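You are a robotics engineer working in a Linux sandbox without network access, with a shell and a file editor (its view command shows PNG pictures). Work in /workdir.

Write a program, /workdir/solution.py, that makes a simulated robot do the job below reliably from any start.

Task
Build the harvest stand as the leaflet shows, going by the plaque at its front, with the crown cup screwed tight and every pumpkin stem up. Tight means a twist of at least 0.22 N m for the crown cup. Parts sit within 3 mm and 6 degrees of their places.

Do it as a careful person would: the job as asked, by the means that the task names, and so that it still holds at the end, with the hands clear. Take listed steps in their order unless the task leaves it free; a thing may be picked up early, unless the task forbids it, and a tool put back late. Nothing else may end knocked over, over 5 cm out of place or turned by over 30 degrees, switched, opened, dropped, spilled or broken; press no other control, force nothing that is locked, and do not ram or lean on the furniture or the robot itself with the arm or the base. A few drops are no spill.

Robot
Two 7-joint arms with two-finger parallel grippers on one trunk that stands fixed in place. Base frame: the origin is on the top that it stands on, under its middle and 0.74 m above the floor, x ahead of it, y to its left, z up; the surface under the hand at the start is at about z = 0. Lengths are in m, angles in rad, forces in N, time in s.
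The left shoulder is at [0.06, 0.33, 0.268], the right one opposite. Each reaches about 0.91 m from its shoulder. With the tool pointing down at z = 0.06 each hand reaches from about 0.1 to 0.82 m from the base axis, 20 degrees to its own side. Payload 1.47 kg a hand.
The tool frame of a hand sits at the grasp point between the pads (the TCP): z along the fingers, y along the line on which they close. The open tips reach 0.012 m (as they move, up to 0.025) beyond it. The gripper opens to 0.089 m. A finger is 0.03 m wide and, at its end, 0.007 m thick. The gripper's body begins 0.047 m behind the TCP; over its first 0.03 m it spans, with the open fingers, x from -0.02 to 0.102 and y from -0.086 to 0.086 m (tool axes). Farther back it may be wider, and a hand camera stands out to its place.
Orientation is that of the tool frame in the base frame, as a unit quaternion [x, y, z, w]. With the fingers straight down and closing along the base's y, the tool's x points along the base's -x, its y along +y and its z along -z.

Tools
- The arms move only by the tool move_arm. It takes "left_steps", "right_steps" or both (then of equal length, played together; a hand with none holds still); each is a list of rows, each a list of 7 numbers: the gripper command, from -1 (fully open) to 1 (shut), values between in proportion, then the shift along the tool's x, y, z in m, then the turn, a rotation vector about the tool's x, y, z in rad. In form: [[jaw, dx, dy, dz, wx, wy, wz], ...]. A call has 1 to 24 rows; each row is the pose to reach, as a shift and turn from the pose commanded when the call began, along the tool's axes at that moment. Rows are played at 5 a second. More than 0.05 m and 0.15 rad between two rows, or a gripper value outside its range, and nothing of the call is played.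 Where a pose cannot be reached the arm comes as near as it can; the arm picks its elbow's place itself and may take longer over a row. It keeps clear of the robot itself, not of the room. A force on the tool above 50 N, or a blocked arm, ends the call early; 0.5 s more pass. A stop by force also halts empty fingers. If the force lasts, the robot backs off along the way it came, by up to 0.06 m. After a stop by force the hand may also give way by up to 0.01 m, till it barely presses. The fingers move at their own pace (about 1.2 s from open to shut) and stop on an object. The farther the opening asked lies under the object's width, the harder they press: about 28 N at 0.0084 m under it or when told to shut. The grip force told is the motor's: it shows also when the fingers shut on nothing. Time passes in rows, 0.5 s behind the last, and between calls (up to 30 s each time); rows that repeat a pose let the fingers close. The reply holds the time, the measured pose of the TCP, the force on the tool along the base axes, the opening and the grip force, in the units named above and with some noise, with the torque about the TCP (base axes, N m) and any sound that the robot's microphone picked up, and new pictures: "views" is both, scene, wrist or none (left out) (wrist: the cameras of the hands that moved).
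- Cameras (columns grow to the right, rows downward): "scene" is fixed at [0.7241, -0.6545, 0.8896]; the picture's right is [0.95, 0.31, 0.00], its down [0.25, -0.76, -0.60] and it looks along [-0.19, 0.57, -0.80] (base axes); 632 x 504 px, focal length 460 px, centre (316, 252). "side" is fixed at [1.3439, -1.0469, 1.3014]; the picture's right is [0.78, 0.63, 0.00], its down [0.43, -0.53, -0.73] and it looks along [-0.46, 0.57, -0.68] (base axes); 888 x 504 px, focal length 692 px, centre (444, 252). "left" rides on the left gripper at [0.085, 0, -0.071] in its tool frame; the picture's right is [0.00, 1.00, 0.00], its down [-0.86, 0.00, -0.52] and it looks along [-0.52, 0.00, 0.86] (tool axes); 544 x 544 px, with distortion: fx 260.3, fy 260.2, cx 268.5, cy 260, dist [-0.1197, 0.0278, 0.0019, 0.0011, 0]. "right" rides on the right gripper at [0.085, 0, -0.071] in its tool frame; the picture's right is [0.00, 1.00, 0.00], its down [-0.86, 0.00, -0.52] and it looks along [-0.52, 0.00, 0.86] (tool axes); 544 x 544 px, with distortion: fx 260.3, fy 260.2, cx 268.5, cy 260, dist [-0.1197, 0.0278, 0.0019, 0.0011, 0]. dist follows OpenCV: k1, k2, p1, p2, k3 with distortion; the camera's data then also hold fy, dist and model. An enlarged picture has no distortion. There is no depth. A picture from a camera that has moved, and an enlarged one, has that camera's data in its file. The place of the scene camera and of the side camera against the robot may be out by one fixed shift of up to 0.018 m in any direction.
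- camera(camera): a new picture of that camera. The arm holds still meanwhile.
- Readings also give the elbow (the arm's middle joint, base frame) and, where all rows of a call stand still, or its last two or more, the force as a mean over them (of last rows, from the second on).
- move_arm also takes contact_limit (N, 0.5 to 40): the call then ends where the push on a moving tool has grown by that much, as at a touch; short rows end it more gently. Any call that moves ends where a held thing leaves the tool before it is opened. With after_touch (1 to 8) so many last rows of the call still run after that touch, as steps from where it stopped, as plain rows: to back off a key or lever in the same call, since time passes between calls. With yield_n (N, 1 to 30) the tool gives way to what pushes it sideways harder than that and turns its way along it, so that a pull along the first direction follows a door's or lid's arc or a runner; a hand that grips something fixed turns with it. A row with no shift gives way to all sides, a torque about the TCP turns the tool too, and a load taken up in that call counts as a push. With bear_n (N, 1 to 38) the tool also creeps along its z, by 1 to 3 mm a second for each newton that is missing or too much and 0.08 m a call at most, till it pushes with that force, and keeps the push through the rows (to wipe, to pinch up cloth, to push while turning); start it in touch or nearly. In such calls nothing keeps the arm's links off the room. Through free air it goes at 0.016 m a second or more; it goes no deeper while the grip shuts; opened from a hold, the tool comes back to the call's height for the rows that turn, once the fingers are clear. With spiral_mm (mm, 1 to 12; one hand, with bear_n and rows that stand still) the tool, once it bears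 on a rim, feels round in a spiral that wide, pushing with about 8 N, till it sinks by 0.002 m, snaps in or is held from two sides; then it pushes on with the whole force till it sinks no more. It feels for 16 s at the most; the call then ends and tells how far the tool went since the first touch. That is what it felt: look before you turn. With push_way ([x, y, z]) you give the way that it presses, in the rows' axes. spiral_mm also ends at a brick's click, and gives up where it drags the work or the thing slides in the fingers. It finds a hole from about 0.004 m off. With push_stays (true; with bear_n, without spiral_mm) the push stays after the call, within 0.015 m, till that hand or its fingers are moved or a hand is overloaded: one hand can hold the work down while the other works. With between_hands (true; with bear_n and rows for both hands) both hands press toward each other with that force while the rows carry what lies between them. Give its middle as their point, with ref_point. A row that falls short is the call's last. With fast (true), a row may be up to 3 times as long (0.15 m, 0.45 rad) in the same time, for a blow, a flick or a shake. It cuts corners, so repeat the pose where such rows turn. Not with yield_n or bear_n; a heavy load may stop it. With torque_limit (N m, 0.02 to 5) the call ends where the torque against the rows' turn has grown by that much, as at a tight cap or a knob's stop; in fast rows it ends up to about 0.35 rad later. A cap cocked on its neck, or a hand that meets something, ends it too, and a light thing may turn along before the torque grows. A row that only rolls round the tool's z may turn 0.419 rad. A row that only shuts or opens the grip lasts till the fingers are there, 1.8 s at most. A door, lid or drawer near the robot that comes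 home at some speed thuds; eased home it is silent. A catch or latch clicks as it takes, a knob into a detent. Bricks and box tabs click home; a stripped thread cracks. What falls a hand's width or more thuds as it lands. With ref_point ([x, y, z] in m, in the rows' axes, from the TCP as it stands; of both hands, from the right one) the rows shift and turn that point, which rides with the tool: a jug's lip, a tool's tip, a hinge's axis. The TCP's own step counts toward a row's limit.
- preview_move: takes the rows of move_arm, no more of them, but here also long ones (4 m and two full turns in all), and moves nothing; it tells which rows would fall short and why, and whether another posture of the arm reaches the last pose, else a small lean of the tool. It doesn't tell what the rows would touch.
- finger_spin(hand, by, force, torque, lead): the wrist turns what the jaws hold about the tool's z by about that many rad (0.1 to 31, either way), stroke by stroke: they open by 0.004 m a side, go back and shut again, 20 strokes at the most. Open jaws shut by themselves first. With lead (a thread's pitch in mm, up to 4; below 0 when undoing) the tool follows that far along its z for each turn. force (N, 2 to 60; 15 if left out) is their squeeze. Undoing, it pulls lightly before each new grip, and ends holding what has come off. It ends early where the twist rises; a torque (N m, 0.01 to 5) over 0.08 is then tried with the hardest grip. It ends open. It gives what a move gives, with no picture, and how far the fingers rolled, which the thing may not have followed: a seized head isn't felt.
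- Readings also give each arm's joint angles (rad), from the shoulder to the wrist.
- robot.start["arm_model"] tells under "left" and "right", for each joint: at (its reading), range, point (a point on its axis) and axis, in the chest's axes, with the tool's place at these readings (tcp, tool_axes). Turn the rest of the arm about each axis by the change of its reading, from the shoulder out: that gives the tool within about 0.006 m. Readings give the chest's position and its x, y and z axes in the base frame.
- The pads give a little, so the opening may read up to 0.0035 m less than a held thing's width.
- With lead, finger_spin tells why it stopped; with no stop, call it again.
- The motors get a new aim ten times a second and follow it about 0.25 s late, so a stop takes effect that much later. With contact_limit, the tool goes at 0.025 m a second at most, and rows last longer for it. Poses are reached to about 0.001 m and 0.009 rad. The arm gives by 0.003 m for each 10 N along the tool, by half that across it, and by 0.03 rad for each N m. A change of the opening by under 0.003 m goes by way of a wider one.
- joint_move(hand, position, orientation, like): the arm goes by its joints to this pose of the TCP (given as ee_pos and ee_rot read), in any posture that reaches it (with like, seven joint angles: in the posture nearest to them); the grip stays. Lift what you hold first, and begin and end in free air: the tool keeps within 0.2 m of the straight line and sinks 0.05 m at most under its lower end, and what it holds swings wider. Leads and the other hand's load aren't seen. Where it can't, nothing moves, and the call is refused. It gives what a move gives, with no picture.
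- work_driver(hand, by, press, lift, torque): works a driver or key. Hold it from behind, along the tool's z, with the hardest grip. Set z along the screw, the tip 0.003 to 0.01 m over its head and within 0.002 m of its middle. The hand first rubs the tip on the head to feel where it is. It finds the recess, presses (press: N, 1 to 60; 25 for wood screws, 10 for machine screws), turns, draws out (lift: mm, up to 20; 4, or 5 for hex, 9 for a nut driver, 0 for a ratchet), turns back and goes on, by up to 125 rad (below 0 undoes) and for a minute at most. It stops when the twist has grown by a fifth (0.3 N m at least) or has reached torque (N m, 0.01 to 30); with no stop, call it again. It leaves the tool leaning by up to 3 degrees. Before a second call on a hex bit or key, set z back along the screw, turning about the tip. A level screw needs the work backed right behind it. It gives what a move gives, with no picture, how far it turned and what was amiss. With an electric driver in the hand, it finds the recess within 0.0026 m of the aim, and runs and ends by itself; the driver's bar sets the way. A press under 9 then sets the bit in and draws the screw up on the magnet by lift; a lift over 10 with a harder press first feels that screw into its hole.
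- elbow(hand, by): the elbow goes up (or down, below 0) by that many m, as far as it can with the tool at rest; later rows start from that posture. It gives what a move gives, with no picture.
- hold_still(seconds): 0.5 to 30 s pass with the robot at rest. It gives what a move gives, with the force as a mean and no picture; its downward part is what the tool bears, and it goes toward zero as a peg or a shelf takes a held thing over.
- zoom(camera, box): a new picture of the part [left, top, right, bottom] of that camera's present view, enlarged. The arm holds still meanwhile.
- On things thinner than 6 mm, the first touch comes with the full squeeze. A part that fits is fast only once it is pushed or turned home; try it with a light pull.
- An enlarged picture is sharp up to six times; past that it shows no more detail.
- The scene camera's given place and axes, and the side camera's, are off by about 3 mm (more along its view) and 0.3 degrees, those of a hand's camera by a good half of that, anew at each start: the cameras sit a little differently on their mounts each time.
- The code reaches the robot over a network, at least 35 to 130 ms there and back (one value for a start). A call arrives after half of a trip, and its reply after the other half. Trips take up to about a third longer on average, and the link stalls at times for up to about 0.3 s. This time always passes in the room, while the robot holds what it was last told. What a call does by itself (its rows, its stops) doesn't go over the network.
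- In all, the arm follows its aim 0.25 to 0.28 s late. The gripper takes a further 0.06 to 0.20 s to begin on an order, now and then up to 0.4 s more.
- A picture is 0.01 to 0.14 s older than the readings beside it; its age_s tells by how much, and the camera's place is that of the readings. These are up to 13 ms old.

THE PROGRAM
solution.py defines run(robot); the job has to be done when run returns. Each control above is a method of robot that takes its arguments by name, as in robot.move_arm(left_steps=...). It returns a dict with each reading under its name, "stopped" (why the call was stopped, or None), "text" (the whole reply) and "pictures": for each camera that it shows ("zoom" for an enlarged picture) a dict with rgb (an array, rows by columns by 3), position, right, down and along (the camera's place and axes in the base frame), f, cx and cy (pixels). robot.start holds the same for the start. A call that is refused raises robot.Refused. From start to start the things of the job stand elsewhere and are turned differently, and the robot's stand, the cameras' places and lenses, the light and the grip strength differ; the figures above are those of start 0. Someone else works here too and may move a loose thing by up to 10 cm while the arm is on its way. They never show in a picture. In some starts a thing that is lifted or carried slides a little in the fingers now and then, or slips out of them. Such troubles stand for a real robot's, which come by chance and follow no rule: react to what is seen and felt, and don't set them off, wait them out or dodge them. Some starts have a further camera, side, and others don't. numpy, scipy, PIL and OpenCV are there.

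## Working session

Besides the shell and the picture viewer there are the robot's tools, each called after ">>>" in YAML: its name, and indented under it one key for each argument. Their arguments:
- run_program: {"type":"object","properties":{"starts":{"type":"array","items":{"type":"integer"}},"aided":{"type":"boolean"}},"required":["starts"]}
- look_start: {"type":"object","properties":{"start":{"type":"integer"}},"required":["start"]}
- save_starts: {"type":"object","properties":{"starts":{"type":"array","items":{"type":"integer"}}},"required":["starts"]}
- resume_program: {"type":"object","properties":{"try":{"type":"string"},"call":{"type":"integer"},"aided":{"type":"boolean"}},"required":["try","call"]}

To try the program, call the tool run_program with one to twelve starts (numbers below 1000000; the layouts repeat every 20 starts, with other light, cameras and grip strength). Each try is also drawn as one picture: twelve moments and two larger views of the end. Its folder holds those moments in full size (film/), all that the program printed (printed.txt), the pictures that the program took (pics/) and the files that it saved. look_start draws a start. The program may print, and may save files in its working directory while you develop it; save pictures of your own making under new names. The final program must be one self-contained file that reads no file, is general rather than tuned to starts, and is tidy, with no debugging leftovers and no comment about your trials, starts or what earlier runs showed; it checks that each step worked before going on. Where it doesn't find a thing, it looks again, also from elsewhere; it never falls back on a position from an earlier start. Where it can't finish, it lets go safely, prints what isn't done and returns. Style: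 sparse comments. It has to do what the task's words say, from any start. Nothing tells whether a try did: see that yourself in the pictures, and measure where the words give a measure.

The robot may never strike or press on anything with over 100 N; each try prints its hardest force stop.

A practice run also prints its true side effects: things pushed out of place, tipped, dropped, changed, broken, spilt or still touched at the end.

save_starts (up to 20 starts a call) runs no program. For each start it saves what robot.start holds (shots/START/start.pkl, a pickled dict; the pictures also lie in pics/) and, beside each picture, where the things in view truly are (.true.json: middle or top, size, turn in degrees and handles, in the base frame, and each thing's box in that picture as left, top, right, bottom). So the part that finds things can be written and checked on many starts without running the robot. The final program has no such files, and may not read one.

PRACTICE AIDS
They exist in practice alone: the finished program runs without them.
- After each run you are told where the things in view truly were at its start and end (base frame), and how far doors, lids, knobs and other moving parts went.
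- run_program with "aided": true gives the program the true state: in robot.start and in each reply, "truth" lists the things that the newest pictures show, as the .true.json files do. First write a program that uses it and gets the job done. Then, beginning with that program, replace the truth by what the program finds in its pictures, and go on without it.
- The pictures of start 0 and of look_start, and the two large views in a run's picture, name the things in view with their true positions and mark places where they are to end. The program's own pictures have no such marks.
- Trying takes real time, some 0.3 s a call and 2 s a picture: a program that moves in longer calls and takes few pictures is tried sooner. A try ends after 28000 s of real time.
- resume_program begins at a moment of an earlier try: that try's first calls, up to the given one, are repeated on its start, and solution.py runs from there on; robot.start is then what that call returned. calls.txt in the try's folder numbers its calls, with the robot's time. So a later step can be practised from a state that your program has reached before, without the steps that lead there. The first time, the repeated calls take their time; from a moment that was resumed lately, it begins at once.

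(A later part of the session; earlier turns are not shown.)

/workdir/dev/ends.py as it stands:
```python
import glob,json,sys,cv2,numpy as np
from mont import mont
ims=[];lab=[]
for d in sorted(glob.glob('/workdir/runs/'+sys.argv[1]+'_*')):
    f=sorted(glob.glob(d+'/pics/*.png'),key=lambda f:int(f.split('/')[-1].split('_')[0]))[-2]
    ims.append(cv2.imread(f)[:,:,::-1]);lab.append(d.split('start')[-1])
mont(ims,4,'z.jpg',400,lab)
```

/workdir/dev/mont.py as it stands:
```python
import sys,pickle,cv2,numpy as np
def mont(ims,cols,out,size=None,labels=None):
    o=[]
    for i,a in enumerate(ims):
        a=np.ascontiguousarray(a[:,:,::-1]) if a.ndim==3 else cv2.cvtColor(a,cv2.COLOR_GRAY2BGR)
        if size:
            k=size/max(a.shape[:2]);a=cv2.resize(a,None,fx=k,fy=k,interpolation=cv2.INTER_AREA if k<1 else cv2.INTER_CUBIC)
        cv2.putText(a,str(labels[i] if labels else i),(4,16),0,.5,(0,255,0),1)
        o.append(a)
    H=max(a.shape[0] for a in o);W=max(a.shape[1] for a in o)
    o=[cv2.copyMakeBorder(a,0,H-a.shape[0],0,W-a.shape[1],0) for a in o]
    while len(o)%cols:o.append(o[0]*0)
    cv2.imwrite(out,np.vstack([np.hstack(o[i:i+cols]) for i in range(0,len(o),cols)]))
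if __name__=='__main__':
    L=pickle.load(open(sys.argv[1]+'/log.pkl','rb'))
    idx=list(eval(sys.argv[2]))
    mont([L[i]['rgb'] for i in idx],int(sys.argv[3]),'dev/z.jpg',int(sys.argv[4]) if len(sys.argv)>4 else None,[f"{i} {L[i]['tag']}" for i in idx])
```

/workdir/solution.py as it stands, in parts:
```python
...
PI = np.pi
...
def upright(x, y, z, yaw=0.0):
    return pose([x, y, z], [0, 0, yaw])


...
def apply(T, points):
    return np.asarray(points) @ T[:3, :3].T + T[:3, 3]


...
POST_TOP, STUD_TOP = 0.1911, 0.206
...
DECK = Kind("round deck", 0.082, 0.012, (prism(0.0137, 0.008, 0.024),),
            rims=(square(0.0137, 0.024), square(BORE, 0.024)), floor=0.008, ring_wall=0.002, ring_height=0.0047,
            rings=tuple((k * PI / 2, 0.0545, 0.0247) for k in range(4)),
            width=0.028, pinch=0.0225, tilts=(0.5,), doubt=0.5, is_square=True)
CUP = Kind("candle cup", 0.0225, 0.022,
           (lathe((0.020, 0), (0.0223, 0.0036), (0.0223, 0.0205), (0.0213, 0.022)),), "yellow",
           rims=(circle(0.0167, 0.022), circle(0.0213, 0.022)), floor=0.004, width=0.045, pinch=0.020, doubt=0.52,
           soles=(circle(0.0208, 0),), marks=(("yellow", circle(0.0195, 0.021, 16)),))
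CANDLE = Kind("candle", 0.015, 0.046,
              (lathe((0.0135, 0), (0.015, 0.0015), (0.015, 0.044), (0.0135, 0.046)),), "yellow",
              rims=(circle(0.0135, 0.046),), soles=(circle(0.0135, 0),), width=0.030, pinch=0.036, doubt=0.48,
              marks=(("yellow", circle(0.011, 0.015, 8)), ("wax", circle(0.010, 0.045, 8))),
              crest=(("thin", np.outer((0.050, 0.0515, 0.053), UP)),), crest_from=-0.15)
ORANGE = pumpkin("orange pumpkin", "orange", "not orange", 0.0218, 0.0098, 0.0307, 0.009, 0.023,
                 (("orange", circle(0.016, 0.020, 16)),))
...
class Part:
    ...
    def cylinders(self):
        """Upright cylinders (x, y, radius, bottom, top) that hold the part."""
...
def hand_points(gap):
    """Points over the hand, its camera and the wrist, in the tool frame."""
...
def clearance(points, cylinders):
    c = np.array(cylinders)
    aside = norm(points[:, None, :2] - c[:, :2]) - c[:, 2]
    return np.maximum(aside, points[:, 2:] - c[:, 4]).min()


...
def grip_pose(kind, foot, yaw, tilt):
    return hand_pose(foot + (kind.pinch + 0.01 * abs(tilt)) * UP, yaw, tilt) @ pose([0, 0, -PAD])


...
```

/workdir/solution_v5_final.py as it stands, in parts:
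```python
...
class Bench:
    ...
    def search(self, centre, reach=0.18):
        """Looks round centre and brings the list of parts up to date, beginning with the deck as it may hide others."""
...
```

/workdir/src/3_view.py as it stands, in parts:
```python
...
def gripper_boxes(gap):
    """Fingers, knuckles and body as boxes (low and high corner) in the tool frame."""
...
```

```bash
cd /workdir; sed -n 420,540p src/7_job.py; cat src/6_bench.py
```

```text
        if self.held:
            self.set_down(arm, hand_angles(arm.tool)[1])
        elif part in self.loose(part.kind):
            self.lose(part)
        self.busy = None
        if near_stand:
            self.review()

    def take_stock(self, views, centre, reach):
        """Also notes missing parts that have landed in their seats."""
        super().take_stock(views, centre, reach)
        for step in self.steps:
            vacant = not self.is_done(step) and (step.support is self.base or self.is_done(step.under))
            if vacant and self.missing()[step.kind] and step.kind is not CROWN:
                part = Part(step.kind, step.goal, step.support)
                there = self.verify(views, part)
                if there and any(cresting(view, part.kind, part.pose, IN_PLACE) > UNSEEN for view in views):
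                    self.parts.append(part)
                    step.part = part

    def review(self):
        """Looks the stand over."""
        self.search(self.base.foot, 0.18 if any(self.missing().values()) else 0.14)
        for step in filter(self.is_done, self.steps):
            self.check(step, 0.0027)
        self.reviewed = True

    def strays(self, wanted):
        """Loose parts that have to be cleared away before the work can go on."""
        def in_the_way(part):
            if part.kind is DECK:
                return self.off_stand(part.foot) < 0.07
            seats = [step.goal[:3, 3] for step in self.steps if step.kind is part.kind and step.support]
            seated = any(norm(seat - part.foot) < 0.012 for seat in seats)
            return self.off_stand(part.foot) < 0 and part.kind is not wanted and not seated

        return [part for kind in KIT for part in self.loose(kind) if part.fallen or in_the_way(part)]

    def advance(self, step):
        """Does the next thing that a step needs."""
        part = None if self.strays(step.kind) else self.find(step.kind)
        strays = self.strays(step.kind)
        former = self.steps[self.steps.index(step) - 1]
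        self.reviewed = False
        if strays:
            stray = max(strays, key=lambda stray: (stray.kind is DECK, stray.foot[2]))
            hemmed_in = self.failed_grips > (1 if stray.foot[2] < 0.06 else 5)
            (self.nudge if hemmed_in else self.right)(stray)
        elif self.is_turned(former) and step.tries < 6:
            self.square_up(former)
        elif part and step.failed_picks > 2:
            step.failed_picks = 0
            self.right(part)
        elif part and step is self.next_step():
            self.install(part, step)
        self.busy = None

    def next_step(self):
        return next((step for step in self.steps if not self.is_done(step)), self.steps[-1])

    def work_through(self):
        """Does the steps in their order, looking the stand over before the deck covers it and at the end."""
        while True:
            step = self.next_step()
            step.tries += 1
            if step.tries > ATTEMPTS:
                raise GiveUp(f"the {step.kind.name} could not be set in its place")
            try:
                if self.busy:
                    self.recover()
                elif not self.reviewed and (step.kind is DECK or self.is_done(step)):
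                    self.review()
                elif self.is_done(step):
                    return
                else:
                    self.advance(step)
            except Trouble as trouble:
                print(f"{trouble}; trying again")
                dbg("TROUBLE", str(trouble))  #DBG

    def build(self):
        persist(self.survey)
        self.steps[0].under.part = self.base
        for kind in KIT:
            persist(self.find, kind)
        self.work_through()
        worst = max(norm((step.part.pose - step.ideal)[:3, 3]) for step in self.steps if step.has_play)
        print(f"The stand is built: the crown cup bore {self.tightness:.2f} N m, "
              f"and the loose parts sit within {1000 * worst:.1f} mm of their places.")

    def let_go(self, arm):
        """Frees a hand, as gently as it can be done, and takes it away from the work."""
        if arm.loaded:
            with suppress(Trouble):
                self.set_down(arm, hand_angles(arm.tool)[1])
        with suppress(Trouble):
            if arm.loaded:
                arm.play([raised(arm.tool, -arm.tool[2, 3])], contact_limit=4)
                self.release(arm)
            self.held = None
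            self.park(arm)


def run(robot):
    builder = Builder(robot)
    try:
        builder.build()
    except Exception as reason:
        undone = [step.kind.name for step in builder.steps if not builder.is_done(step)]
        print(f"Stopping, as {reason}. Not in place: {', '.join(undone) or 'nothing that was seen'}.")
    for arm in sorted(builder.arms, key=lambda arm: arm.tool[2, 3] - arm.loaded):
        builder.let_go(arm)
# ---------------------------------------------------------------- the bench

MOUNT_SPREAD = np.array([0.003, 0.003, 0.004, 0.004, 0.004, 0.004])
POST_END = lathe((0.03, 0.16), (0.03, 0.215))


def dbg(*a):  #DBG
    print(len(globals().get("LOG", [])) - 1, *[np.round(x, 2).tolist() if isinstance(x, (np.ndarray, float)) else x for x in a], file=open("dbg.txt", "a"))  #DBG
class Bench:
    """What stands where, and how to get about and look at it."""

    def __init__(self, robot):
        self.robot = robot
        readings = dict(robot.start)
        self.arms = [Arm(robot, readings, name) for name in ("left", "right")]
        self.parts = []
        self.base = None
        self.clutter = None
        self.held = None
        self.in_hand = None
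        self.spots = []
        self.leads = []
        self.hunches = {}

    def loose(self, kind):
        return [part for part in self.parts if part.kind is kind and part.support is None]

    def missing(self):
        return {kind: n - sum(part.kind is kind for part in self.parts) for kind, n in KIT.items()}

    def shift(self, part, T):
        """Notes a new pose for a part and for all that it carries."""
        change = T @ inverse(part.pose)
        part.pose = T
        for other in self.parts:
            if other.support is part:
                self.shift(other, change @ other.pose)

    def carries(self, part):
        return any(other.support is part for other in self.parts)

    def off_stand(self, point):
        return norm((point - self.base.foot)[:2]) - BASE.radius

    def obstacles(self, without=None):
        return [c for part in self.parts if part not in (without, self.held) for c in part.cylinders()]

    def nearer_arm(self, point):
        return min(self.arms, key=lambda arm: abs(norm((point - arm.shoulder)[:2]) - 0.45))

    def awkwardness(self, arm, T, body, cylinders, rise=0.0):
        """A cost for a pose that is cramped, or is hard to reach there or that much higher."""
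        robot = [MAST] + [(*a.shoulder[:2], *((0.065, 0.0, 0.34) if a is arm else (0.13, 0.0, 0.7))) for a in self.arms]
        points = np.vstack([apply(T, body), arm.wrist(T)[0] + WRIST])
        tight = max(0.0, 0.02 - clearance(points, robot + cylinders)) / 0.008
        buried = np.clip((self.clutter.at(points) - points[:, 2]).max() / 0.01, 0, 10) if self.clutter else 0.0
        strain = max(arm.strain(T), arm.strain(raised(T, rise)))
        tried = sum(np.exp(-(norm((T - P)[:2, 3]) / 0.08) ** 2 - 5 * np.sum((T - P)[:3, :3] ** 2)) for P in arm.mishaps)
        return tight ** 2 + buried + 2 * strain + 20 * (strain > 1) + 2 * tried

    # ---- moving

    def park(self, arm, swing=0.55):
        bearing = arm.side * swing
        self.glide(arm, hand_pose(arm.shoulder * [1, 1, 0] + 0.39 * heading(bearing) + HIGH * UP, bearing))

    def travel(self, arm, T):
        """Takes the other arm out of the way and goes to T."""
        other = next(a for a in self.arms if a is not arm)
        crowded = min(norm((P[:3, 3] - other.shoulder)[:2]) for P in (T, arm.tool)) < 0.4
        swing = min(PI / 2, 1.7 + other.side * wrap(yaw_of(self.base.pose), 2 * PI / 3)) if crowded else 0.55
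        if other.side * other.bearing(other.tool[:3, 3]) < swing - 0.05 or other.tool[2, 3] < 0.3:
            self.park(other, swing)
        try:
            self.glide(arm, T)
        except Trouble:
            arm.mishaps.append(T)
            raise

    def glide(self, arm, T):
        """Goes up, across and down to T, over whatever stands in the way."""
        way = arm.crossing(arm.tool, T)
        heights = np.full(len(way), HIGH)
        if self.clutter:
            body = hand_points(max(arm.gap, arm.opening))
            if self.held:
                body = np.vstack([body, bounds(self.held.kind, self.in_hand)[::3], self.in_hand[:3, 3]])
            for k, P in enumerate(way):
                points = np.vstack([apply(P, body), arm.wrist(P)[0] + WRIST])
                tops = np.maximum(ceiling(points, self.obstacles(), 0.03), self.clutter.at(points))
                heights[k] = min((np.maximum(tops, 0.07) + 0.03 - points[:, 2]).max(), HIGH)
        heights = np.maximum(maximum_filter1d(heights, 2 * HOP + 1), np.linspace(arm.tool[2, 3], T[2, 3], len(way)))
        heights = np.minimum(np.maximum.accumulate(heights), np.maximum.accumulate(heights[::-1])[::-1])
        if heights[0] > arm.tool[2, 3] + 0.005:
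            arm.move(raised(way[0], heights[0]))
        for P, height in zip(way[HOP::HOP], heights[HOP::HOP]):
            arm.swing(raised(P, height))
        if heights[-1] > T[2, 3] + 0.002:
            arm.move(T)

    def viewpoint(self, arm, target, yaw, height, standoff):
        """An easy pose with the camera about standoff from the target in the direction yaw."""
        def place(turn, extra, tilt):
            eye = [target[0], target[1], height] + (standoff + extra) * heading(yaw + turn)
            return hand_pose(eye, yaw + turn, tilt) @ pose(-arm.camera[:3, 3])

        def cost(option):
            turn, extra, tilt = option
            return 1.5 * self.awkwardness(arm, place(*option), body, cylinders) + abs(turn) + 5 * abs(extra) + tilt

        body, cylinders = hand_points(OPEN), self.obstacles()
        return place(*min(product(np.arange(-12, 13) * 0.25, (-0.04, 0, 0.05, 0.1, 0.15), (0, 0.2, 0.4)), key=cost))

    # ---- looking

    def look_at(self, arm, part, margin=0.01, points=None):
        view = arm.look(bounds(part.kind, part.pose, margin) if points is None else points)
        return self.hide_others(view, part)

    def hide_others(self, view, part):
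        view.hiders = []
        for other in self.parts:
            if other is self.held:
                other.pose = view.tool @ self.in_hand
            if other is not part:
                view.hiders += [(x, y, r + 0.001, low + 0.002, high) for x, y, r, low, high in other.cylinders()
                                if high > part.foot[2] + 0.008]
        return view

    def calibrate(self, arm):
        """Measures the hand camera's seat and colour cast, and the base, from three sides of the post."""
        bearing = arm.bearing(self.base.foot)
        self.travel(arm, hand_pose(self.base.foot + HIGH * UP, bearing - arm.side * 2.0))
        score, guess = find_rings(arm.look(), BASE, self.base.foot, 0.14, 0.0)
        if score < 0.4:
            return False
        views = []
        for turn in (2.0, 0.0, -2.0):
            arm.swing(hand_pose(guess[:3, 3] + 0.255 * UP, bearing - arm.side * turn))
            views += [arm.look(apply(guess, POST_END)), arm.look(bounds(BASE, guess))]
        results = []
        for third in range(3):
            for view in views:
                view.mount = np.eye(4)
            turned = guess @ upright(0, 0, 0, third * 2 * PI / 3)
            results.append((*fit(views, BASE, turned, on_table(BASE), NARROWING, MOUNT_SPREAD), views[0].mount))
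        self.base.pose, match, mount = max(results, key=lambda result: result[1])
        dbg("calib", arm.name, score, np.array([r[1] for r in results]), self.base.foot * 1000, np.degrees(yaw_of(self.base.pose)), mount[:3, 3] * 1000, turn_of(mount) * 1000)  #DBG
        if match < 0.6:
            return False
        plate = apply(self.base.pose, circle(0.04, BASE_TOP))
        colour = np.median([view.sample(view.project(plate)) for view in views[1::2]], (0, 1))
        arm.mount, arm.cast = mount, -np.diff(np.log(colour + 8))
        return True

    @staticmethod
    def spot_base(views):
        _, T = max((find_rings(view, BASE, [0.45, 0.0], 0.45, 0.0) for view in views), key=lambda found: found[0])
        return T

    def register(self, views, centre, reach):
        """Adds the parts that the pictures show and that are still missing."""
        missing = self.missing()
        found = [(score + (kind is DECK), kind, T) for kind in KIT if missing[kind]
                 for score, T in find_upright(views, kind, centre, reach) if score > 0.55]
        for score, kind, T in sorted(found, key=lambda f: -f[0]):
            free = all(norm((T[:3, 3] - p.foot)[:2]) > 0.8 * (kind.radius + p.kind.radius) for p in self.parts)
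            if missing[kind] and free:
                missing[kind] -= 1
                self.parts.append(Part(kind, T))

    @staticmethod
    def scan(arm):
        first = arm.look()
        arm.move(pose([-0.035, 0, 0]) @ arm.tool)
        return stereo_points(arm.look(), first)

    def beside_base(self, side):
        return self.base.foot + 0.31 * heading(yaw_of(self.base.pose) + side * PI / 2)

    def survey(self):
        """Finds the base, the parts on both sides of it, and whatever else stands about."""
        scene = View(self.robot.start["pictures"]["scene"])
        self.base = Part(BASE, self.spot_base([scene] + [arm.lens for arm in self.arms]))
        self.parts = [self.base]
        for arm in self.arms:
            self.glide(arm, raised(arm.tool, max(HIGH - arm.tool[2, 3], 0)))
        points = []
        for arm in self.arms:
            for _ in range(3):
                if self.calibrate(arm):
                    break
                self.travel(arm, self.viewpoint(arm, [0.45, 0.0], 0.0, 0.48, 0.1))
                scene = View(arm.call("camera", camera="scene")["pictures"]["scene"])
                self.base.pose = self.spot_base([scene, arm.look()])
            else:
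                raise GiveUp("the base of the stand was not found")
            front = yaw_of(self.base.pose)
            arm.room_behind = max((arm.shoulder - other.shoulder) @ heading(front) for other in self.arms)
            self.travel(arm, self.viewpoint(arm, self.base.foot, front + arm.side * 0.6, 0.42, 0.1))
            points.append(self.scan(arm))
            target, views = self.beside_base(arm.side), []
            for turn in (-1.0, 0.3):
                self.travel(arm, self.viewpoint(arm, target, front + arm.side * turn, 0.45, 0.1))
                views.append(arm.look(target + circle(0.22, 0.05)))
                points.append(self.scan(arm))
            self.register(views, target, 0.27)
        self.clutter = Clutter(np.vstack(points), self.parts)
        self.spots = [part.foot for part in self.parts if part.kind not in (BASE, PLUG, LONG, SHORT)]
        self.set_leads(self.beside_base(1))
        self.confirm_plaque(self.arms[-1])
        dbg("missing", [k.name for k, n in self.missing().items() if n])  #DBG

    def confirm_plaque(self, arm):
        """The rings and the square post single out a front; the dark plaque has to be there."""
        for turn in (0.0, 0.4, -0.4):
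            self.travel(arm, self.viewpoint(arm, self.base.foot, yaw_of(self.base.pose) + turn, 0.33, 0.27))
            rim = BASE.radius * heading(np.linspace(-0.6, 0.6, 48))
            rim = apply(self.base.pose, rim + np.linspace(0.006, 0.018, 7)[:, None, None] * UP)
            view = arm.look(rim.reshape(-1, 3))
            shade = view.sample(view.project(rim))[..., 2]
            ratio = np.median(shade[:, 18:30]) / np.median(np.delete(shade, np.s_[12:36], 1))
            dbg("plaque", float(ratio))  #DBG
            if ratio < 0.7:
                return
        raise Trouble("the plaque was not found")

    # ---- looking again

    def look_round(self, centre, reach):
        """Pictures of all within reach of centre, from three sides."""
        def look_from(yaw):
            self.travel(arm, self.viewpoint(arm, centre, yaw, 0.39, 0.11))
            return arm.look(centre + lathe((reach, -0.02), (reach, 0.02)))

        arm = self.nearer_arm(centre)
        arm.opening = OPEN
        return [persist(look_from, arm.bearing(centre) + turn) for turn in (-1.8, 0.0, 1.8)]

    def find_stand(self, views):
        """Brings the pose of the stand up to date, going by all that shows of it."""
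        stand = [part for part in self.parts if part is self.base or part.support]
        for reach, step, turn in ((0.12, 0.003, 0.07), (0.004, 0.0004, 0.005)):
            shifts = level_shifts(reach, step)
            turns = [about(self.base.foot, k * turn * UP) for k in range(-8, 9)]
            scores = np.zeros((len(turns), len(shifts)))
            for part, view in product(stand, views):
                self.hide_others(view, part)
                scores += [likeness(view, part.kind, R @ part.pose, shifts, step / 2) for R in turns]
            k, n = np.unravel_index(scores.argmax(), scores.shape)
            self.shift(self.base, pose(shifts[n]) @ turns[k] @ self.base.pose)
            dbg("   stand", shifts[n] * 1000, np.degrees(yaw_of(turns[k])), scores.max() / len(stand) / 3)  #DBG

    def verify(self, views, part):
        """Measures a part anew and tells whether it is there; None where the pictures cannot tell."""
        under_deck = self.off_stand(part.foot) < 0 and any(
            p.kind is DECK and p.support and p.foot[2] > part.foot[2] for p in self.parts)
        clear = [view for view in views if len(outline(self.hide_others(view, part), part.kind, part.pose)[0]) > 50]
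        if under_deck or len(clear) < 2:
            return None
        before = part.foot  #DBG
        part.pose, match = pinpoint(clear, part.kind, part.pose)
        dbg("   stock", part.kind.name, part.foot * 1000, (part.foot - before)[:2] * 1000, len(clear), float(match))  #DBG
        return bool(match > part.kind.least_match)

    def take_stock(self, views, centre, reach):
        """Measures the uncovered parts near centre anew, and forgets those that are gone."""
        for part in sorted(self.parts, key=lambda part: -part.foot[2]):
            fixed = part is self.base or part.support and part.kind in ON_POST or self.carries(part)
            if not fixed and norm((part.foot - centre)[:2]) < reach and self.verify(views, part) is False:
                self.parts.remove(part)

    def hide_known(self, views):
        for view in views:
            view.hiders = [(x, y, r - 0.001, low + 0.002, high - 0.002) for x, y, r, low, high in self.obstacles()]
        return views

    def glimpses(self, views, kind, centre, reach):
        """Poses at which the pictures may show a missing part."""
        self.hide_known(views)
        if kind.rings:
            found = [find_askew(views, kind, centre, reach)]
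        else:
            for score, T in find_upright(views, kind, centre, reach):
                if score > 0.55 and all(norm(T[:3, 3] - part.foot) > 0.025 for part in self.parts):
                    yield T
            found = find_fallen(views, kind, resting_places(views, kind, centre, reach, self.obstacles()))[:3]
        [dbg("   glimpse", kind.name, apply(T, kind.middle) * 1000, score) for score, T in found]  #DBG
        self.hunches.setdefault(kind, []).extend(found)
        yield from (T for score, T in found if score > 0.8 * kind.doubt)

    def examine(self, kind, T, strictness=1.0):
        """Takes a close look, and notes the part if it is there."""
        part, middle = Part(kind, T), apply(T, kind.middle)
        views = self.hide_known(self.look_round(middle, max(kind.radius, kind.height / 2) + 0.025))
        if kind.rings:
            part.pose, score = fit(views, kind, T, np.diag([0.01, 0.01, 0.01, 0.05, 0.05, 0.1]), NARROWING[:5])
        else:
            score, part.pose = find_fallen(views, kind, middle + cube_shifts(4, 0.003))[0]
        dbg("   examined", kind.name, apply(part.pose, kind.middle) * 1000, np.degrees(np.arccos(min(part.pose[2, 2], 1))), score)  #DBG
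        globals().get("NOTES", []).append((len(globals().get("LOG", [])) - 1, kind.name, T, self.obstacles(), part.pose, score))  #DBG
        if score < strictness * kind.doubt:
            return None
        bottom_up = kind is CUP and part.pose[2, 2] > 0.8 and not shows_mouth(views, kind, part.pose)
        if bottom_up or kind.is_square and part.pose[2, 2] < 0:
            part.pose = part.pose @ about(kind.middle, [PI, 0, 0])
        if not part.fallen and not kind.rings:
            level = upright(*apply(part.pose, kind.middle) - kind.middle, yaw_of(part.pose))
            part.pose = sweep(views, kind, [level], cube_shifts(4, 0.0007))[0][1]
        self.parts.append(part)
        return part

    def seek(self, views, kind, centre, reach):
        for T in self.glimpses(views, kind, centre, reach) if self.missing()[kind] else ():
            self.examine(kind, T)
            if not self.missing()[kind]:
                break

    def search(self, centre, reach=0.18):
        """Looks round centre and brings the list of parts up to date, beginning with the deck as it may hide others."""
        centre = np.r_[centre[:2], 0.04]
        views = self.look_round(centre, reach)
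        self.seek(views, DECK, centre, reach)
        if self.off_stand(centre) < 0:
            self.find_stand(views)
        self.take_stock(views, centre, reach - 0.03)
        for kind in KIT:
            if kind is not DECK:
                self.seek(views, kind, centre, reach)

    def set_leads(self, last_seen):
        """Lists places to search, all over the table and the nearest first."""
        places = apply(self.base.pose, list(product((-0.12, 0.1), np.linspace(-0.48, 0.48, 5), [0.0])))
        places = [p for p in places if norm((p - self.nearer_arm(p).shoulder)[:2]) < 0.85]
        self.leads = [last_seen, *sorted(places, key=lambda p: norm((p - last_seen)[:2])), self.base.foot]
        self.hunches = {}

    def follow_hunches(self, kind):
        """With nowhere left to search, makes do with a less clear sight of a missing part."""
        if not any(self.examine(kind, T, 0.7) for _, T in spread_out(self.hunches.pop(kind, []), kind, 1)[:3]):
            raise GiveUp(f"one {kind.name} is nowhere to be seen")

    def find(self, kind):
        """The loose part of this kind that is nearest to the stand, once none of its kind is missing."""
        while self.missing()[kind]:
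            if self.leads:
                self.leads.append(self.leads.pop(0))  # a search that is cut short comes round again
                self.search(self.leads[-1])
                self.leads.pop()
            else:
                self.follow_hunches(kind)
        return min(self.loose(kind), key=lambda part: self.off_stand(part.foot), default=None)
```

```bash
cd /workdir; cat src/4_arm.py; cat src/1_geom.py; cat dev/mk.sh dev/e.py dev/show.sh
```

```text
# ---------------------------------------------------------------- the arms

OPEN = 0.089
HIGH = 0.34
PAD = 0.012
HOP = 6
CAMERA_SEAT = (0.085, 0.0, -0.071)
UPPER_ARM, FOREARM = 0.2977, 0.351


class Trouble(Exception):
    """Something did not work and may be tried again."""


class GiveUp(Exception):
    """The job cannot be finished."""


def persist(action, *arguments):
    for _ in range(3):
        with suppress(Trouble):
            return action(*arguments)
    return action(*arguments)


class Arm:
    def __init__(self, robot, readings, name):
        self.robot, self.readings, self.name = robot, readings, name
        self.side = 1 if name == "left" else -1
        self.model = {key: np.array(value) for key, value in robot.start["arm_model"][name].items()}
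        self.chest = pose(robot.start["chest position"])
        self.shoulder = apply(self.chest, self.model["point"][0])
        self.opening, self.loaded = OPEN, False
        self.room_behind = 0.0
        self.mishaps = []
        self.mount, self.cast = np.eye(4), PLATE_CAST
        given = View(robot.start["pictures"][name]).nominal
        self.camera = pose(CAMERA_SEAT, turn_of(inverse(self.tool) @ given))
        self.camera_shift = given[:3, 3] - apply(self.tool, CAMERA_SEAT)
        self.lens = View(robot.start["pictures"][name], self)

    def read(self, what):
        return np.array(self.readings[f"{self.name}_{what}"])

    @property
    def tool(self):
        return pose(self.read("ee_pos"), Rotation.from_quat(self.read("ee_rot")).as_rotvec())

    @property
    def gap(self):
        return float(self.read("finger_gap"))

    def call(self, control, **arguments):
        reply = getattr(self.robot, control)(**arguments)
        self.readings.update(reply)
        if self.loaded and self.gap < self.opening + 0.004:
            self.loaded = False
            raise Trouble(f"the {self.name} hand is empty")
        return reply

    def look(self, points=None):
        """A picture of the hand camera, enlarged on the given points if there are any."""
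        size = np.array(self.lens.rgb.shape[1::-1])
        pixels = np.array([0 * size, size]) if points is None else self.view_from(self.tool).project(points)
        pixels = np.clip(pixels, 0, size)
        half = max(np.ptp(pixels, axis=0).max() / 2, size.max() / 12)
        if half < 0.45 * size.min():
            middle = np.clip((pixels.min(0) + pixels.max(0)) / 2, half, size - half)
            box = np.r_[middle - half, middle + half].tolist()
            view = View(self.call("zoom", camera=self.name, box=box)["pictures"]["zoom"], self)
        else:
            view = View(self.call("camera", camera=self.name)["pictures"][self.name], self)
        self.readings[f"{self.name}_ee_pos"] = view.tool[:3, 3]
        self.readings[f"{self.name}_ee_rot"] = Rotation.from_rotvec(turn_of(view.tool)).as_quat()
        return view

    def view_from(self, T):
        """The camera as it would stand with the tool at T."""
        view = copy(self.lens)
        view.tool, view.nominal, view.mount, view.gap = T, T @ self.camera, self.mount, self.gap
        return view

    def rows(self, poses):
        jaw = float(np.clip(1 - 2 * self.opening / OPEN, -1, 1))
        steps = [inverse(self.tool) @ T for T in poses]
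        return {f"{self.name}_steps": [[jaw] + T[:3, 3].tolist() + turn_of(T).tolist() for T in steps]}

    def play(self, poses, **options):
        """Moves through the poses; gives the reason if that was cut short."""
        while poses:
            rows, last = [], self.tool
            while poses and len(rows) < 24:
                step = inverse(last) @ poses[0]
                n = int(max(norm(step[:3, 3]) / 0.048, norm(turn_of(step)) / 0.14)) + 1
                last = between(last, poses[0], n)[0]
                if norm(turn_of(inverse(self.tool) @ last)) > 1.8:
                    break
                rows.append(last)
                poses = poses[1:] if n == 1 else poses
            stopped = self.call("move_arm", **self.rows(rows), **options)["stopped"]
            if stopped:
                return stopped
        return None

    def bearing(self, position):
        return np.arctan2(position[1] - self.shoulder[1], position[0] - self.shoulder[0])

    def wrist(self, T):
        """The wrist's centre and its roll for a tool pose, with the elbow up."""
        axis = T[:3, 2]
        flange = T[:3, 3] - 0.247 * axis
        ahead = heading(self.bearing(flange)) - 0.4 * UP
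        ahead = unit(ahead - (ahead @ axis) * axis)
        return flange - 0.076 * ahead, np.arctan2(ahead @ T[:3, 1], ahead @ T[:3, 0])

    def strain(self, T):
        """Zero for an easy pose, above one where the arm is overstretched, overturned or leans far back."""
        centre, roll = self.wrist(T)
        span = centre - self.shoulder
        bend = (UPPER_ARM ** 2 + span @ span - FOREARM ** 2) / (2 * UPPER_ARM * norm(span))
        lean = np.arctan2(span[2], norm(span[:2])) + np.arccos(np.clip(bend, -1, 1)) + 0.177 - PI / 2
        return max(0, (norm(span) - 0.59) / 0.048, (0.22 - norm(span[:2])) / 0.05,
                   (abs(roll) - 2.4) / 0.45, (lean - 0.38 - self.room_behind) / 0.18)

    def crossing(self, A, B):
        """Level poses from under A to under B, HOP of them to a swing, rolling the wrist the way that it can."""
        a, b = ([self.bearing(T[:3, 3]), norm((T[:3, 3] - self.shoulder)[:2]), *hand_angles(T)] for T in (A, B))
        turn = self.wrist(B)[1] - self.wrist(A)[1] + b[0] - a[0]
        turn += wrap(b[2] - a[2] - turn)
        b[2] = a[2] + turn
        lean = max(abs(a[3]), abs(b[3]))
        swings = int(max(norm((B - A)[:2, 3]) / 0.22, abs(turn) * (0.3 + 1.5 * lean), abs(b[3] - a[3]) / 0.5)) + 1
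        return [hand_pose(self.shoulder * [1, 1, 0] + reach * heading(bearing), yaw, tilt)
                for bearing, reach, yaw, tilt in np.linspace(a, b, HOP * swings + 1)]

    def move(self, *poses, **options):
        """Moves through the poses and eases into the last."""
        last = poses[-1]
        back = ([self.tool, *poses][-2] - last)[:3, 3]
        easing = [pose(unit(back) * rest) @ last for rest in (0.012, 0.003) if norm(back) > 1.5 * rest]
        self.confirm(last, self.play([*poses[:-1], *easing, last, last], **options))

    def confirm(self, T, stopped):
        if norm((self.tool - T)[:3, 3]) > (0.003 if stopped else 0.01):
            raise self.mishap(T, f"was stopped: {stopped}" if stopped else "fell short")

    def mishap(self, T, what):
        """Notes a pose that is better avoided from now on."""
        self.mishaps.append(T)
        return Trouble(f"the {self.name} hand {what}")

    def settle(self, T, point, within):
        """Corrects the pose until a point of the tool frame stands right over its place."""
        for _ in range(6):
            if np.abs(apply(self.tool, point) - apply(T, point))[:2].max() < within:
                break
            self.move(T)

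    def set_opening(self, opening):
        self.opening, self.loaded = min(opening, OPEN), False
        self.play([self.tool] * 2)

    def grip(self, width, slack=0.0):
        self.set_opening(width - slack - 0.014)
        if not -0.008 - slack < self.gap - width < 0.004 + slack:
            raise self.mishap(self.tool, "did not get a hold")
        self.loaded = True

    def tool_at(self, joints):
        T = self.chest
        for point, axis, turn in zip(self.model["point"], self.model["axis"], joints - self.model["at"]):
            T = T @ about(point, turn * axis)
        return T @ pose(self.model["tcp"], Rotation.from_matrix(self.model["tool_axes"].T).as_rotvec())

    def swing(self, T):
        """Goes to T, by the joints if it can, ending with the elbow straight over the line from shoulder to wrist."""
        def miss(joints):
            error = inverse(T) @ self.tool_at(joints)
            return np.r_[error[:3, 3], 0.2 * turn_of(error), joints[2]]

        guess = [-self.side * self.bearing(T[:3, 3]), 0, 0, 1.8, 0, 1.3, self.side * self.wrist(T)[1]]
        try:
            reply = self.call("joint_move", hand=self.name, position=T[:3, 3].tolist(),
                              orientation=Rotation.from_matrix(T[:3, :3]).as_quat().tolist(),
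                              like=least_squares(miss, guess).x.tolist())
        except self.robot.Refused:
            dbg("REFUSED", self.name, self.tool[:3, 3], np.array(hand_angles(self.tool)), self.read("joint angles"), "to", T[:3, 3], np.array(hand_angles(T)), least_squares(miss, guess).x, float(self.strain(T)))  #DBG
            self.move(T)
        else:
            self.confirm(T, reply["stopped"])


"""Builds the harvest stand of the leaflet, working from the hand cameras."""
from contextlib import suppress
from copy import copy
from dataclasses import dataclass, replace
from functools import cache, cached_property
from itertools import product

import cv2
import numpy as np
from scipy.ndimage import gaussian_filter1d, grey_dilation, maximum_filter1d
from scipy.optimize import least_squares
from scipy.spatial.transform import Rotation

PI = np.pi
UP = np.array([0.0, 0.0, 1.0])


# ---------------------------------------------------------------- geometry

def pose(position, rotvec=(0, 0, 0)):
    T = np.eye(4)
    T[:3, :3] = cv2.Rodrigues(np.array(rotvec, float))[0]
    T[:3, 3] = position
    return T


def upright(x, y, z, yaw=0.0):
    return pose([x, y, z], [0, 0, yaw])


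def hand_pose(position, yaw, tilt=0.0):
    """Fingers down, camera towards yaw; a positive tilt leans the wrist away from the camera."""
    return pose(position, [0, 0, yaw]) @ np.diag([1.0, -1, -1, 1]) @ pose([0, 0, 0], [0, tilt, 0])


def hand_angles(T):
    return np.arctan2(T[0, 1], -T[1, 1]), np.arctan2(T[2, 0], -T[2, 2])


def about(point, rotvec):
    return pose(point, rotvec) @ pose(-point)


def raised(T, dz):
    return pose([0, 0, dz]) @ T


def apply(T, points):
    return np.asarray(points) @ T[:3, :3].T + T[:3, 3]


def inverse(T):
    return np.linalg.inv(T)


def yaw_of(T):
    return np.arctan2(T[1, 0], T[0, 0])


def turn_of(T):
    return Rotation.from_matrix(T[:3, :3]).as_rotvec()


def wrap(angle, period=2 * PI):
    return (angle + period / 2) % period - period / 2


def heading(angle):
    return np.stack([np.cos(angle), np.sin(angle), 0 * angle], -1)


def norm(v):
    return np.linalg.norm(v, axis=-1)


def unit(v):
    return v / np.maximum(norm(v), 1e-12)[..., None]


def circle(r, z, n=48):
    return r * heading(np.arange(n) * 2 * PI / n) + z * UP


def square(half, z):
    return np.array([[half, half, z], [-half, half, z], [-half, -half, z], [half, -half, z]])


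def lathe(*profile):
    return np.vstack([circle(r, z) for r, z in profile])


def prism(half, z0, z1):
    return np.vstack([square(half, z0), square(half, z1)])


def between(A, B, n):
    """n poses leading from A (left out) to B."""
    turn = turn_of(inverse(A) @ B)
    return [pose(s * (B[:3, 3] - A[:3, 3])) @ A @ pose([0, 0, 0], s * turn)
            for s in np.arange(1, n + 1) / n]


cd /workdir
if [ "$1" = final ]; then cat src/*.py | grep -v '#DBG' > solution.py; else cat src/*.py $@ dev/hook.py > solution.py; fi
python3 -c "import solution"
def edit(p,*pairs):
    p='/workdir/src/'+p;s=open(p).read()
    for a,b in zip(pairs[::2],pairs[1::2]):
        assert s.count(a)==1,(a,s.count(a));s=s.replace(a,b)
    open(p,'w').write(s)
for d in "$@"; do echo "== $d"; grep -v -E '^[0-9]+ +(held|far|pick|down|support|placed|calib|plaque|check|stock|stand|spin|started|twist) |gap [0-9.]+ [0-9]|tilt -?0|^    ' /workdir/runs/$d/dbg.txt | cut -c1-130; done
```

```bash
cd /workdir/dev; python3 ends.py 037; cat /workdir/runs/037_start90/printed.txt; ls /workdir/runs/037_start90; sed -n 470,545p /workdir/runs/037_start90/calls.txt | cut -c1-150
```

```text
The stand is built: the crown cup bore 0.32 N m, and the loose parts sit within 5.1 mm of their places.
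calls.txt
film
film.png
pics
printed.txt
solution.py
470 636.7 s move_arm
471 638.0 s joint_move
472 639.4 s joint_move
473 640.6 s joint_move
474 642.6 s joint_move
475 643.7 s joint_move
476 643.8 s zoom
477 645.5 s move_arm
478 645.6 s zoom
479 648.5 s move_arm
480 651.1 s move_arm
481 652.5 s move_arm
482 652.6 s zoom
483 654.9 s move_arm
484 657.1 s joint_move
485 658.5 s move_arm
486 658.6 s zoom
487 658.7 s zoom
488 661.5 s move_arm
489 661.6 s zoom
490 662.7 s move_arm
491 664.5 s move_arm
492 665.9 s move_arm
493 667.5 s move_arm
494 667.5 s zoom
495 669.7 s joint_move
496 671.5 s joint_move
497 672.6 s move_arm
498 672.7 s zoom
499 674.4 s move_arm
500 674.5 s zoom
501 677.5 s move_arm
502 679.2 s move_arm
503 680.6 s move_arm
504 680.7 s zoom
505 682.5 s move_arm
506 684.3 s joint_move
507 685.9 s joint_move
508 687.3 s move_arm
509 687.4 s zoom
510 687.5 s zoom
511 690.3 s move_arm
512 690.4 s zoom
513 692.1 s move_arm
514 693.5 s move_arm
515 695.1 s move_arm
516 695.1 s zoom
517 696.7 s move_arm
518 698.1 s joint_move
519 699.5 s joint_move
520 699.7 s zoom
521 701.2 s move_arm
522 701.2 s zoom
523 703.7 s move_arm
524 705.5 s move_arm
525 706.9 s move_arm
526 707.0 s zoom
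527 708.6 s move_arm
528 710.1 s joint_move
529 711.4 s joint_move
530 711.5 s zoom
531 711.6 s zoom
532 713.2 s move_arm
533 714.8 s move_arm
534 714.9 s zoom
535 715.9 s move_arm
536 716.9 s move_arm
537 717.8 s move_arm
538 718.8 s move_arm
539 719.8 s move_arm
540 720.8 s move_arm
541 724.0 s move_arm
542 725.3 s move_arm
543 726.9 s move_arm
544 727.0 s zoom
545 728.8 s joint_move
```

View /workdir/dev/z.jpg

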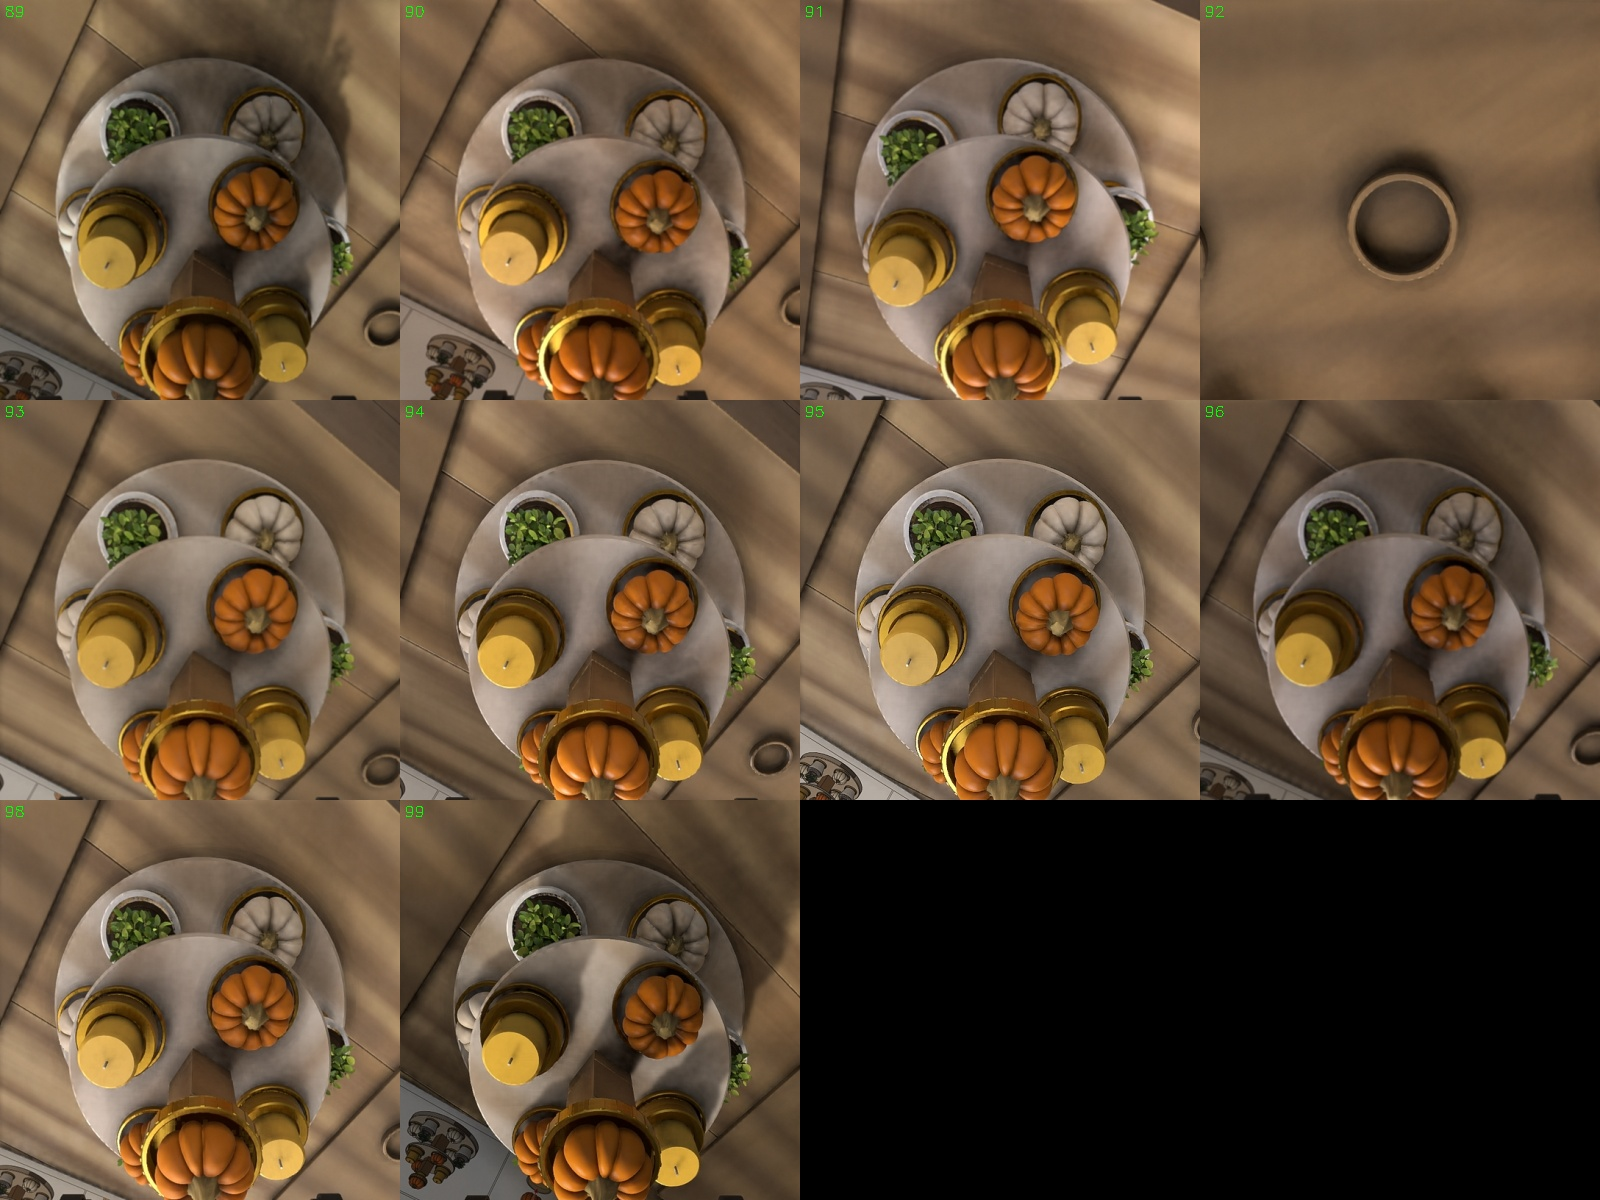

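```bash
cd /workdir; grep -n "def gripper_boxes" -A16 src/3_view.py; grep -n "def pinpoint" -A32 src/3_view.py; grep -n "def find_held" -A22 src/3_view.py; grep -n "def on_table" -A8 src/3_view.py; cat > dev/hub.py <<'E'
import sys; sys.path.insert(0,'/workdir')
from solution import *
deck=Part(DECK,upright(0,0,0.119))
cups=[Part(CUP,upright(0,s*0.0545,0.127)) for s in(1,-1)]
cands=[Part(CANDLE,upright(0,s*0.0545,0.131)) for s in(1,-1)]
ors=[Part(ORANGE,upright(s*0.0545,0,0.127)) for s in(1,-1)]
def dense(gap):
    cl=[]
    for low,high in gripper_boxes(gap):
        ax=[np.linspace(a,b,int((b-a)/0.002)+2) for a,b in zip(low,high)]
        cl.append(np.stack(np.meshgrid(*ax),-1).reshape(-1,3))
    return np.vstack(cl+[hand_points(gap)])
post=[(0,0,0.011,0,POST_TOP),(0,0,0.004,0,STUD_TOP)]
for tilt in (0.3,0.4,0.5):
  for q in range(2):
    for gap in (0.040,0.036):
        P=apply(grip_pose(DECK,deck.foot,q*PI/2,tilt),dense(gap))
        print(tilt,q,gap,[round(1000*clearance(P,[c for p in L for c in p.cylinders()]),1) for L in (cups,cands,ors)],round(1000*clearance(P,post[1:]),1),round(P[:,2].min()*1000-119,1))
E
python3 dev/hub.py
```

```text
135:def gripper_boxes(gap):
136-    """Fingers, knuckles and body as boxes (low and high corner) in the tool frame."""
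137-    half, tip = gap / 2, finger_reach(gap)
138-    finger = [([-0.016, half, tip - 0.05], [0.016, half + 0.008, tip]),
139-              ([-0.010, half, tip - 0.05], [0.010, half + 0.014, tip - 0.011]),
140-              ([-0.015, half, -0.047], [0.015, half + 0.022, tip - 0.04]),
141-              ([-0.008, half, -0.075], [0.008, 0.060 + 0.6 * half, tip - 0.056])]
142-    boxes = [np.sort(np.array(box) * [1, side, 1], 0) for box in finger for side in (1, -1)]
143-    return np.array(boxes + [([-0.023, -0.052, -0.07], [0.023, 0.052, -0.047])])
144-
145-
146-def ramp(x, zero, one):
147-    return np.clip((x - zero) / (one - zero), 0, 1)
148-
149-
150-def yellowness(rgb):
151-    return (rgb[..., 1] - rgb[..., 2]) / (rgb[..., 1] + 10)
372:def pinpoint(views, kind, T, reach=0.009):
373-    """The exact pose of a part within reach of T, and the share of its edges that match, if its top is up."""
374-    if kind.rings:
375-        return fit(views, kind, T, on_table(kind), np.geomspace(reach / 3, 0.001, 5))
376-    turns = np.arange(-3, 4) * 0.04 if kind.is_square else [0.0]
377-    _, T = sweep(views, kind, [T @ upright(0, 0, 0, turn) for turn in turns], level_shifts(reach, 0.0006))[0]
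378-    T, match = fit(views, kind, T, on_table(kind), (kind.grain,) * 3)
379-    return T, match * (np.mean([cresting(view, kind, T, IN_PLACE) for view in views]) > 0.9 * UNSEEN)
380-
381-
382-def lean_by_bore(view, kind, T):
383-    """Pivots a spacer about its top until the far end of its bore lies where the picture shows it."""
384-    bore = replace(kind, solids=(), rims=kind.rims[1:])
385-    poses = [T @ about(kind.height * UP, [0, pivot, 0]) for pivot in np.arange(-0.13, 0.13, 0.002)]
386-    return max(poses, key=lambda P: likeness(view, bore, P, IN_PLACE, 0.0004)[0])
387-
388-
389-def shows_mouth(views, kind, T):
390-    """Whether a cup's inner rim shows; from above, nothing else tells its mouth from its bottom."""
391-    mouth = replace(kind, solids=(), rims=kind.rims[:1])
392-    return np.mean([likeness(view, mouth, T, IN_PLACE, 0.0005) for view in showing(views, T[:3, 3])]) > 0.15
393-
394-
395-def find_held(view, kind, T):
396-    """Pinpoints a part that may have slid or pivoted between fingers that close along its y."""
397-    ray = unit(apply(inverse(T), view.eye) - kind.height / 2 * UP) * [1, 0, 1]
398-    across = np.cross(ray, [0, 1, 0])
399-    freedoms = [[*0.004 * across, 0, 0, 0], [0, 0.001, 0, 0, 0, 0]]
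400-    depths, pivots = [0.0], [0.0]
401-    if not kind.ribs:
402-        freedoms += [[*0.004 * ray, 0, 0, 0], [-0.1 * kind.pinch, 0, 0, 0, 0.1, 0]]
403-        depths, pivots = np.arange(-3, 4) * 0.002, np.arange(-2, 3) * 0.06
404-    if kind.is_square:
395:def find_held(view, kind, T):
396-    """Pinpoints a part that may have slid or pivoted between fingers that close along its y."""
397-    ray = unit(apply(inverse(T), view.eye) - kind.height / 2 * UP) * [1, 0, 1]
398-    across = np.cross(ray, [0, 1, 0])
399-    freedoms = [[*0.004 * across, 0, 0, 0], [0, 0.001, 0, 0, 0, 0]]
400-    depths, pivots = [0.0], [0.0]
401-    if not kind.ribs:
402-        freedoms += [[*0.004 * ray, 0, 0, 0], [-0.1 * kind.pinch, 0, 0, 0, 0.1, 0]]
403-        depths, pivots = np.arange(-3, 4) * 0.002, np.arange(-2, 3) * 0.06
404-    if kind.is_square:
405-        freedoms += [[0, 0.01 * kind.pinch, 0, 0.01, 0, 0], [0, 0, 0, 0, 0, 0.01]]
406-    if kind.rings:
407-        return fit([view], kind, T, freedoms)
408-    shifts = np.array([a * across + b * ray for a in np.arange(-14, 15) * 0.0007 for b in depths])
409-    poses = [T @ about(kind.pinch * UP, [0, pivot, 0]) for pivot in pivots]
410-    stayed = sweep([view], kind, [T], level_shifts(0.001, 0.0005))[0]
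411-    slid = sweep([view], kind, poses, shifts @ T[:3, :3].T)[0]
412-    if stayed[0] > 0.8 * slid[0] and not kind.is_square:
413-        return fit([view], kind, stayed[1], 0.1 * on_table(kind), (kind.grain,) * 3)
414-    T, match = fit([view], kind, slid[1], freedoms, (kind.grain,) * 3)
415-    if kind.is_square and abs(ray[0]) < 2 * BORE / kind.height:
416-        return fit([view], kind, lean_by_bore(view, kind, T), freedoms, (kind.grain / 2,) * 3)
417-    return T, match
359:def on_table(kind):
360-    freedoms = np.diag([0.01, 0.01, 0, 0, 0, 0.2])
361-    return freedoms[[0, 1, 5] if kind.is_square or kind.rings else [0, 1]]
362-
363-
364-def level_shifts(reach, step):
365-    return ground_grid([0, 0], reach, step, 0.0).reshape(-1, 3)
366-
367-
0.3 0 0.04 [np.float64(-2.0), np.float64(-2.5), np.float64(12.7)] -0.6 8.9
0.3 0 0.036 [np.float64(0.0), np.float64(-0.5), np.float64(11.7)] -0.6 8.6
0.3 1 0.04 [np.float64(15.3), np.float64(16.2), np.float64(-1.3)] -0.6 8.9
0.3 1 0.036 [np.float64(14.4), np.float64(15.4), np.float64(0.7)] -0.6 8.6
0.4 0 0.04 [np.float64(-2.0), np.float64(-2.3), np.float64(10.3)] 1.4 8.9
0.4 0 0.036 [np.float64(0.0), np.float64(-0.5), np.float64(9.2)] 1.4 8.5
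0.4 1 0.04 [np.float64(13.9), np.float64(13.3), np.float64(-1.3)] 1.4 8.9
0.4 1 0.036 [np.float64(12.9), np.float64(11.9), np.float64(0.7)] 1.4 8.5
0.5 0 0.04 [np.float64(-2.0), np.float64(-1.5), np.float64(8.2)] 4.2 9.0
0.5 0 0.036 [np.float64(0.0), np.float64(-0.3), np.float64(7.1)] 4.2 8.6
0.5 1 0.04 [np.float64(12.6), np.float64(10.3), np.float64(-1.3)] 4.2 9.0
0.5 1 0.036 [np.float64(11.7), np.float64(9.0), np.float64(0.7)] 4.2 8.6
```

```bash
cd /workdir; ls runs | cut -c1-3 | uniq -c | tr '\n' ' '; for d in runs/03[0-35]_start*; do [ -f $d/dbg.txt ] && python3 - $d <<'E'
import sys,re
k=None;o=[]
for l in open(sys.argv[1]+'/dbg.txt'):
    m=re.match(r'\d+ (\w[\w ]+?) (left|right) tilt',l)
    if m:k=m[1]
    if 'SQUARE' in l:o.append('SQ'+l.split()[2][0])
    if ' support ' in l and k in('candle cup','orange pumpkin'):
        m=re.search(r'\] (\S+) (\S+)',l);o.append(k[0]+m[1])
    if ' support ' in l and k=='candle':o.append('|')
    if 'check round deck' in l and k=='round deck':o.append('D'+l.split()[-1])
print(sys.argv[1][5:],' '.join(o))
E
done
```

```text
      1 002       1 003       1 004       1 005       3 006       1 007       3 008       3 009       1 010       2 011       1 012       1 013       1 014       1 015       1 016       1 017       6 018       6 019       1 020       1 021       8 022       4 023       4 024       6 025       6 026       5 027      10 028       4 029      10 030       1 031       1 032      10 033      10 034       1 035      10 036      10 037 031_start61 
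032_start63 
033_start12 D0.01 c-0.0 c0.15 | | o0.1 o-0.0 o0.0
033_start14 D0.32 c-0.01 c-1.25 | | o0.54 o0.0 o0.0 o0.0
033_start16 D0.37 c-0.05 c0.07 | | | |
033_start18 D-0.06 c0.45 c-0.49 | | o0.12 o0.03 o-0.19 o-0.02 o-0.0
033_start2 
033_start4 D0.27 c0.01 c-0.62 | | o0.81 o0.13 o-0.0
033_start57 
033_start6 D-0.27 c-0.05 c0.8 | | |
033_start61 
033_start63 D-0.09 c0.24 c-0.34 | | o0.47 o0.04 o-0.0 o0.0
035_start26 c0.45 c0.42 |
```

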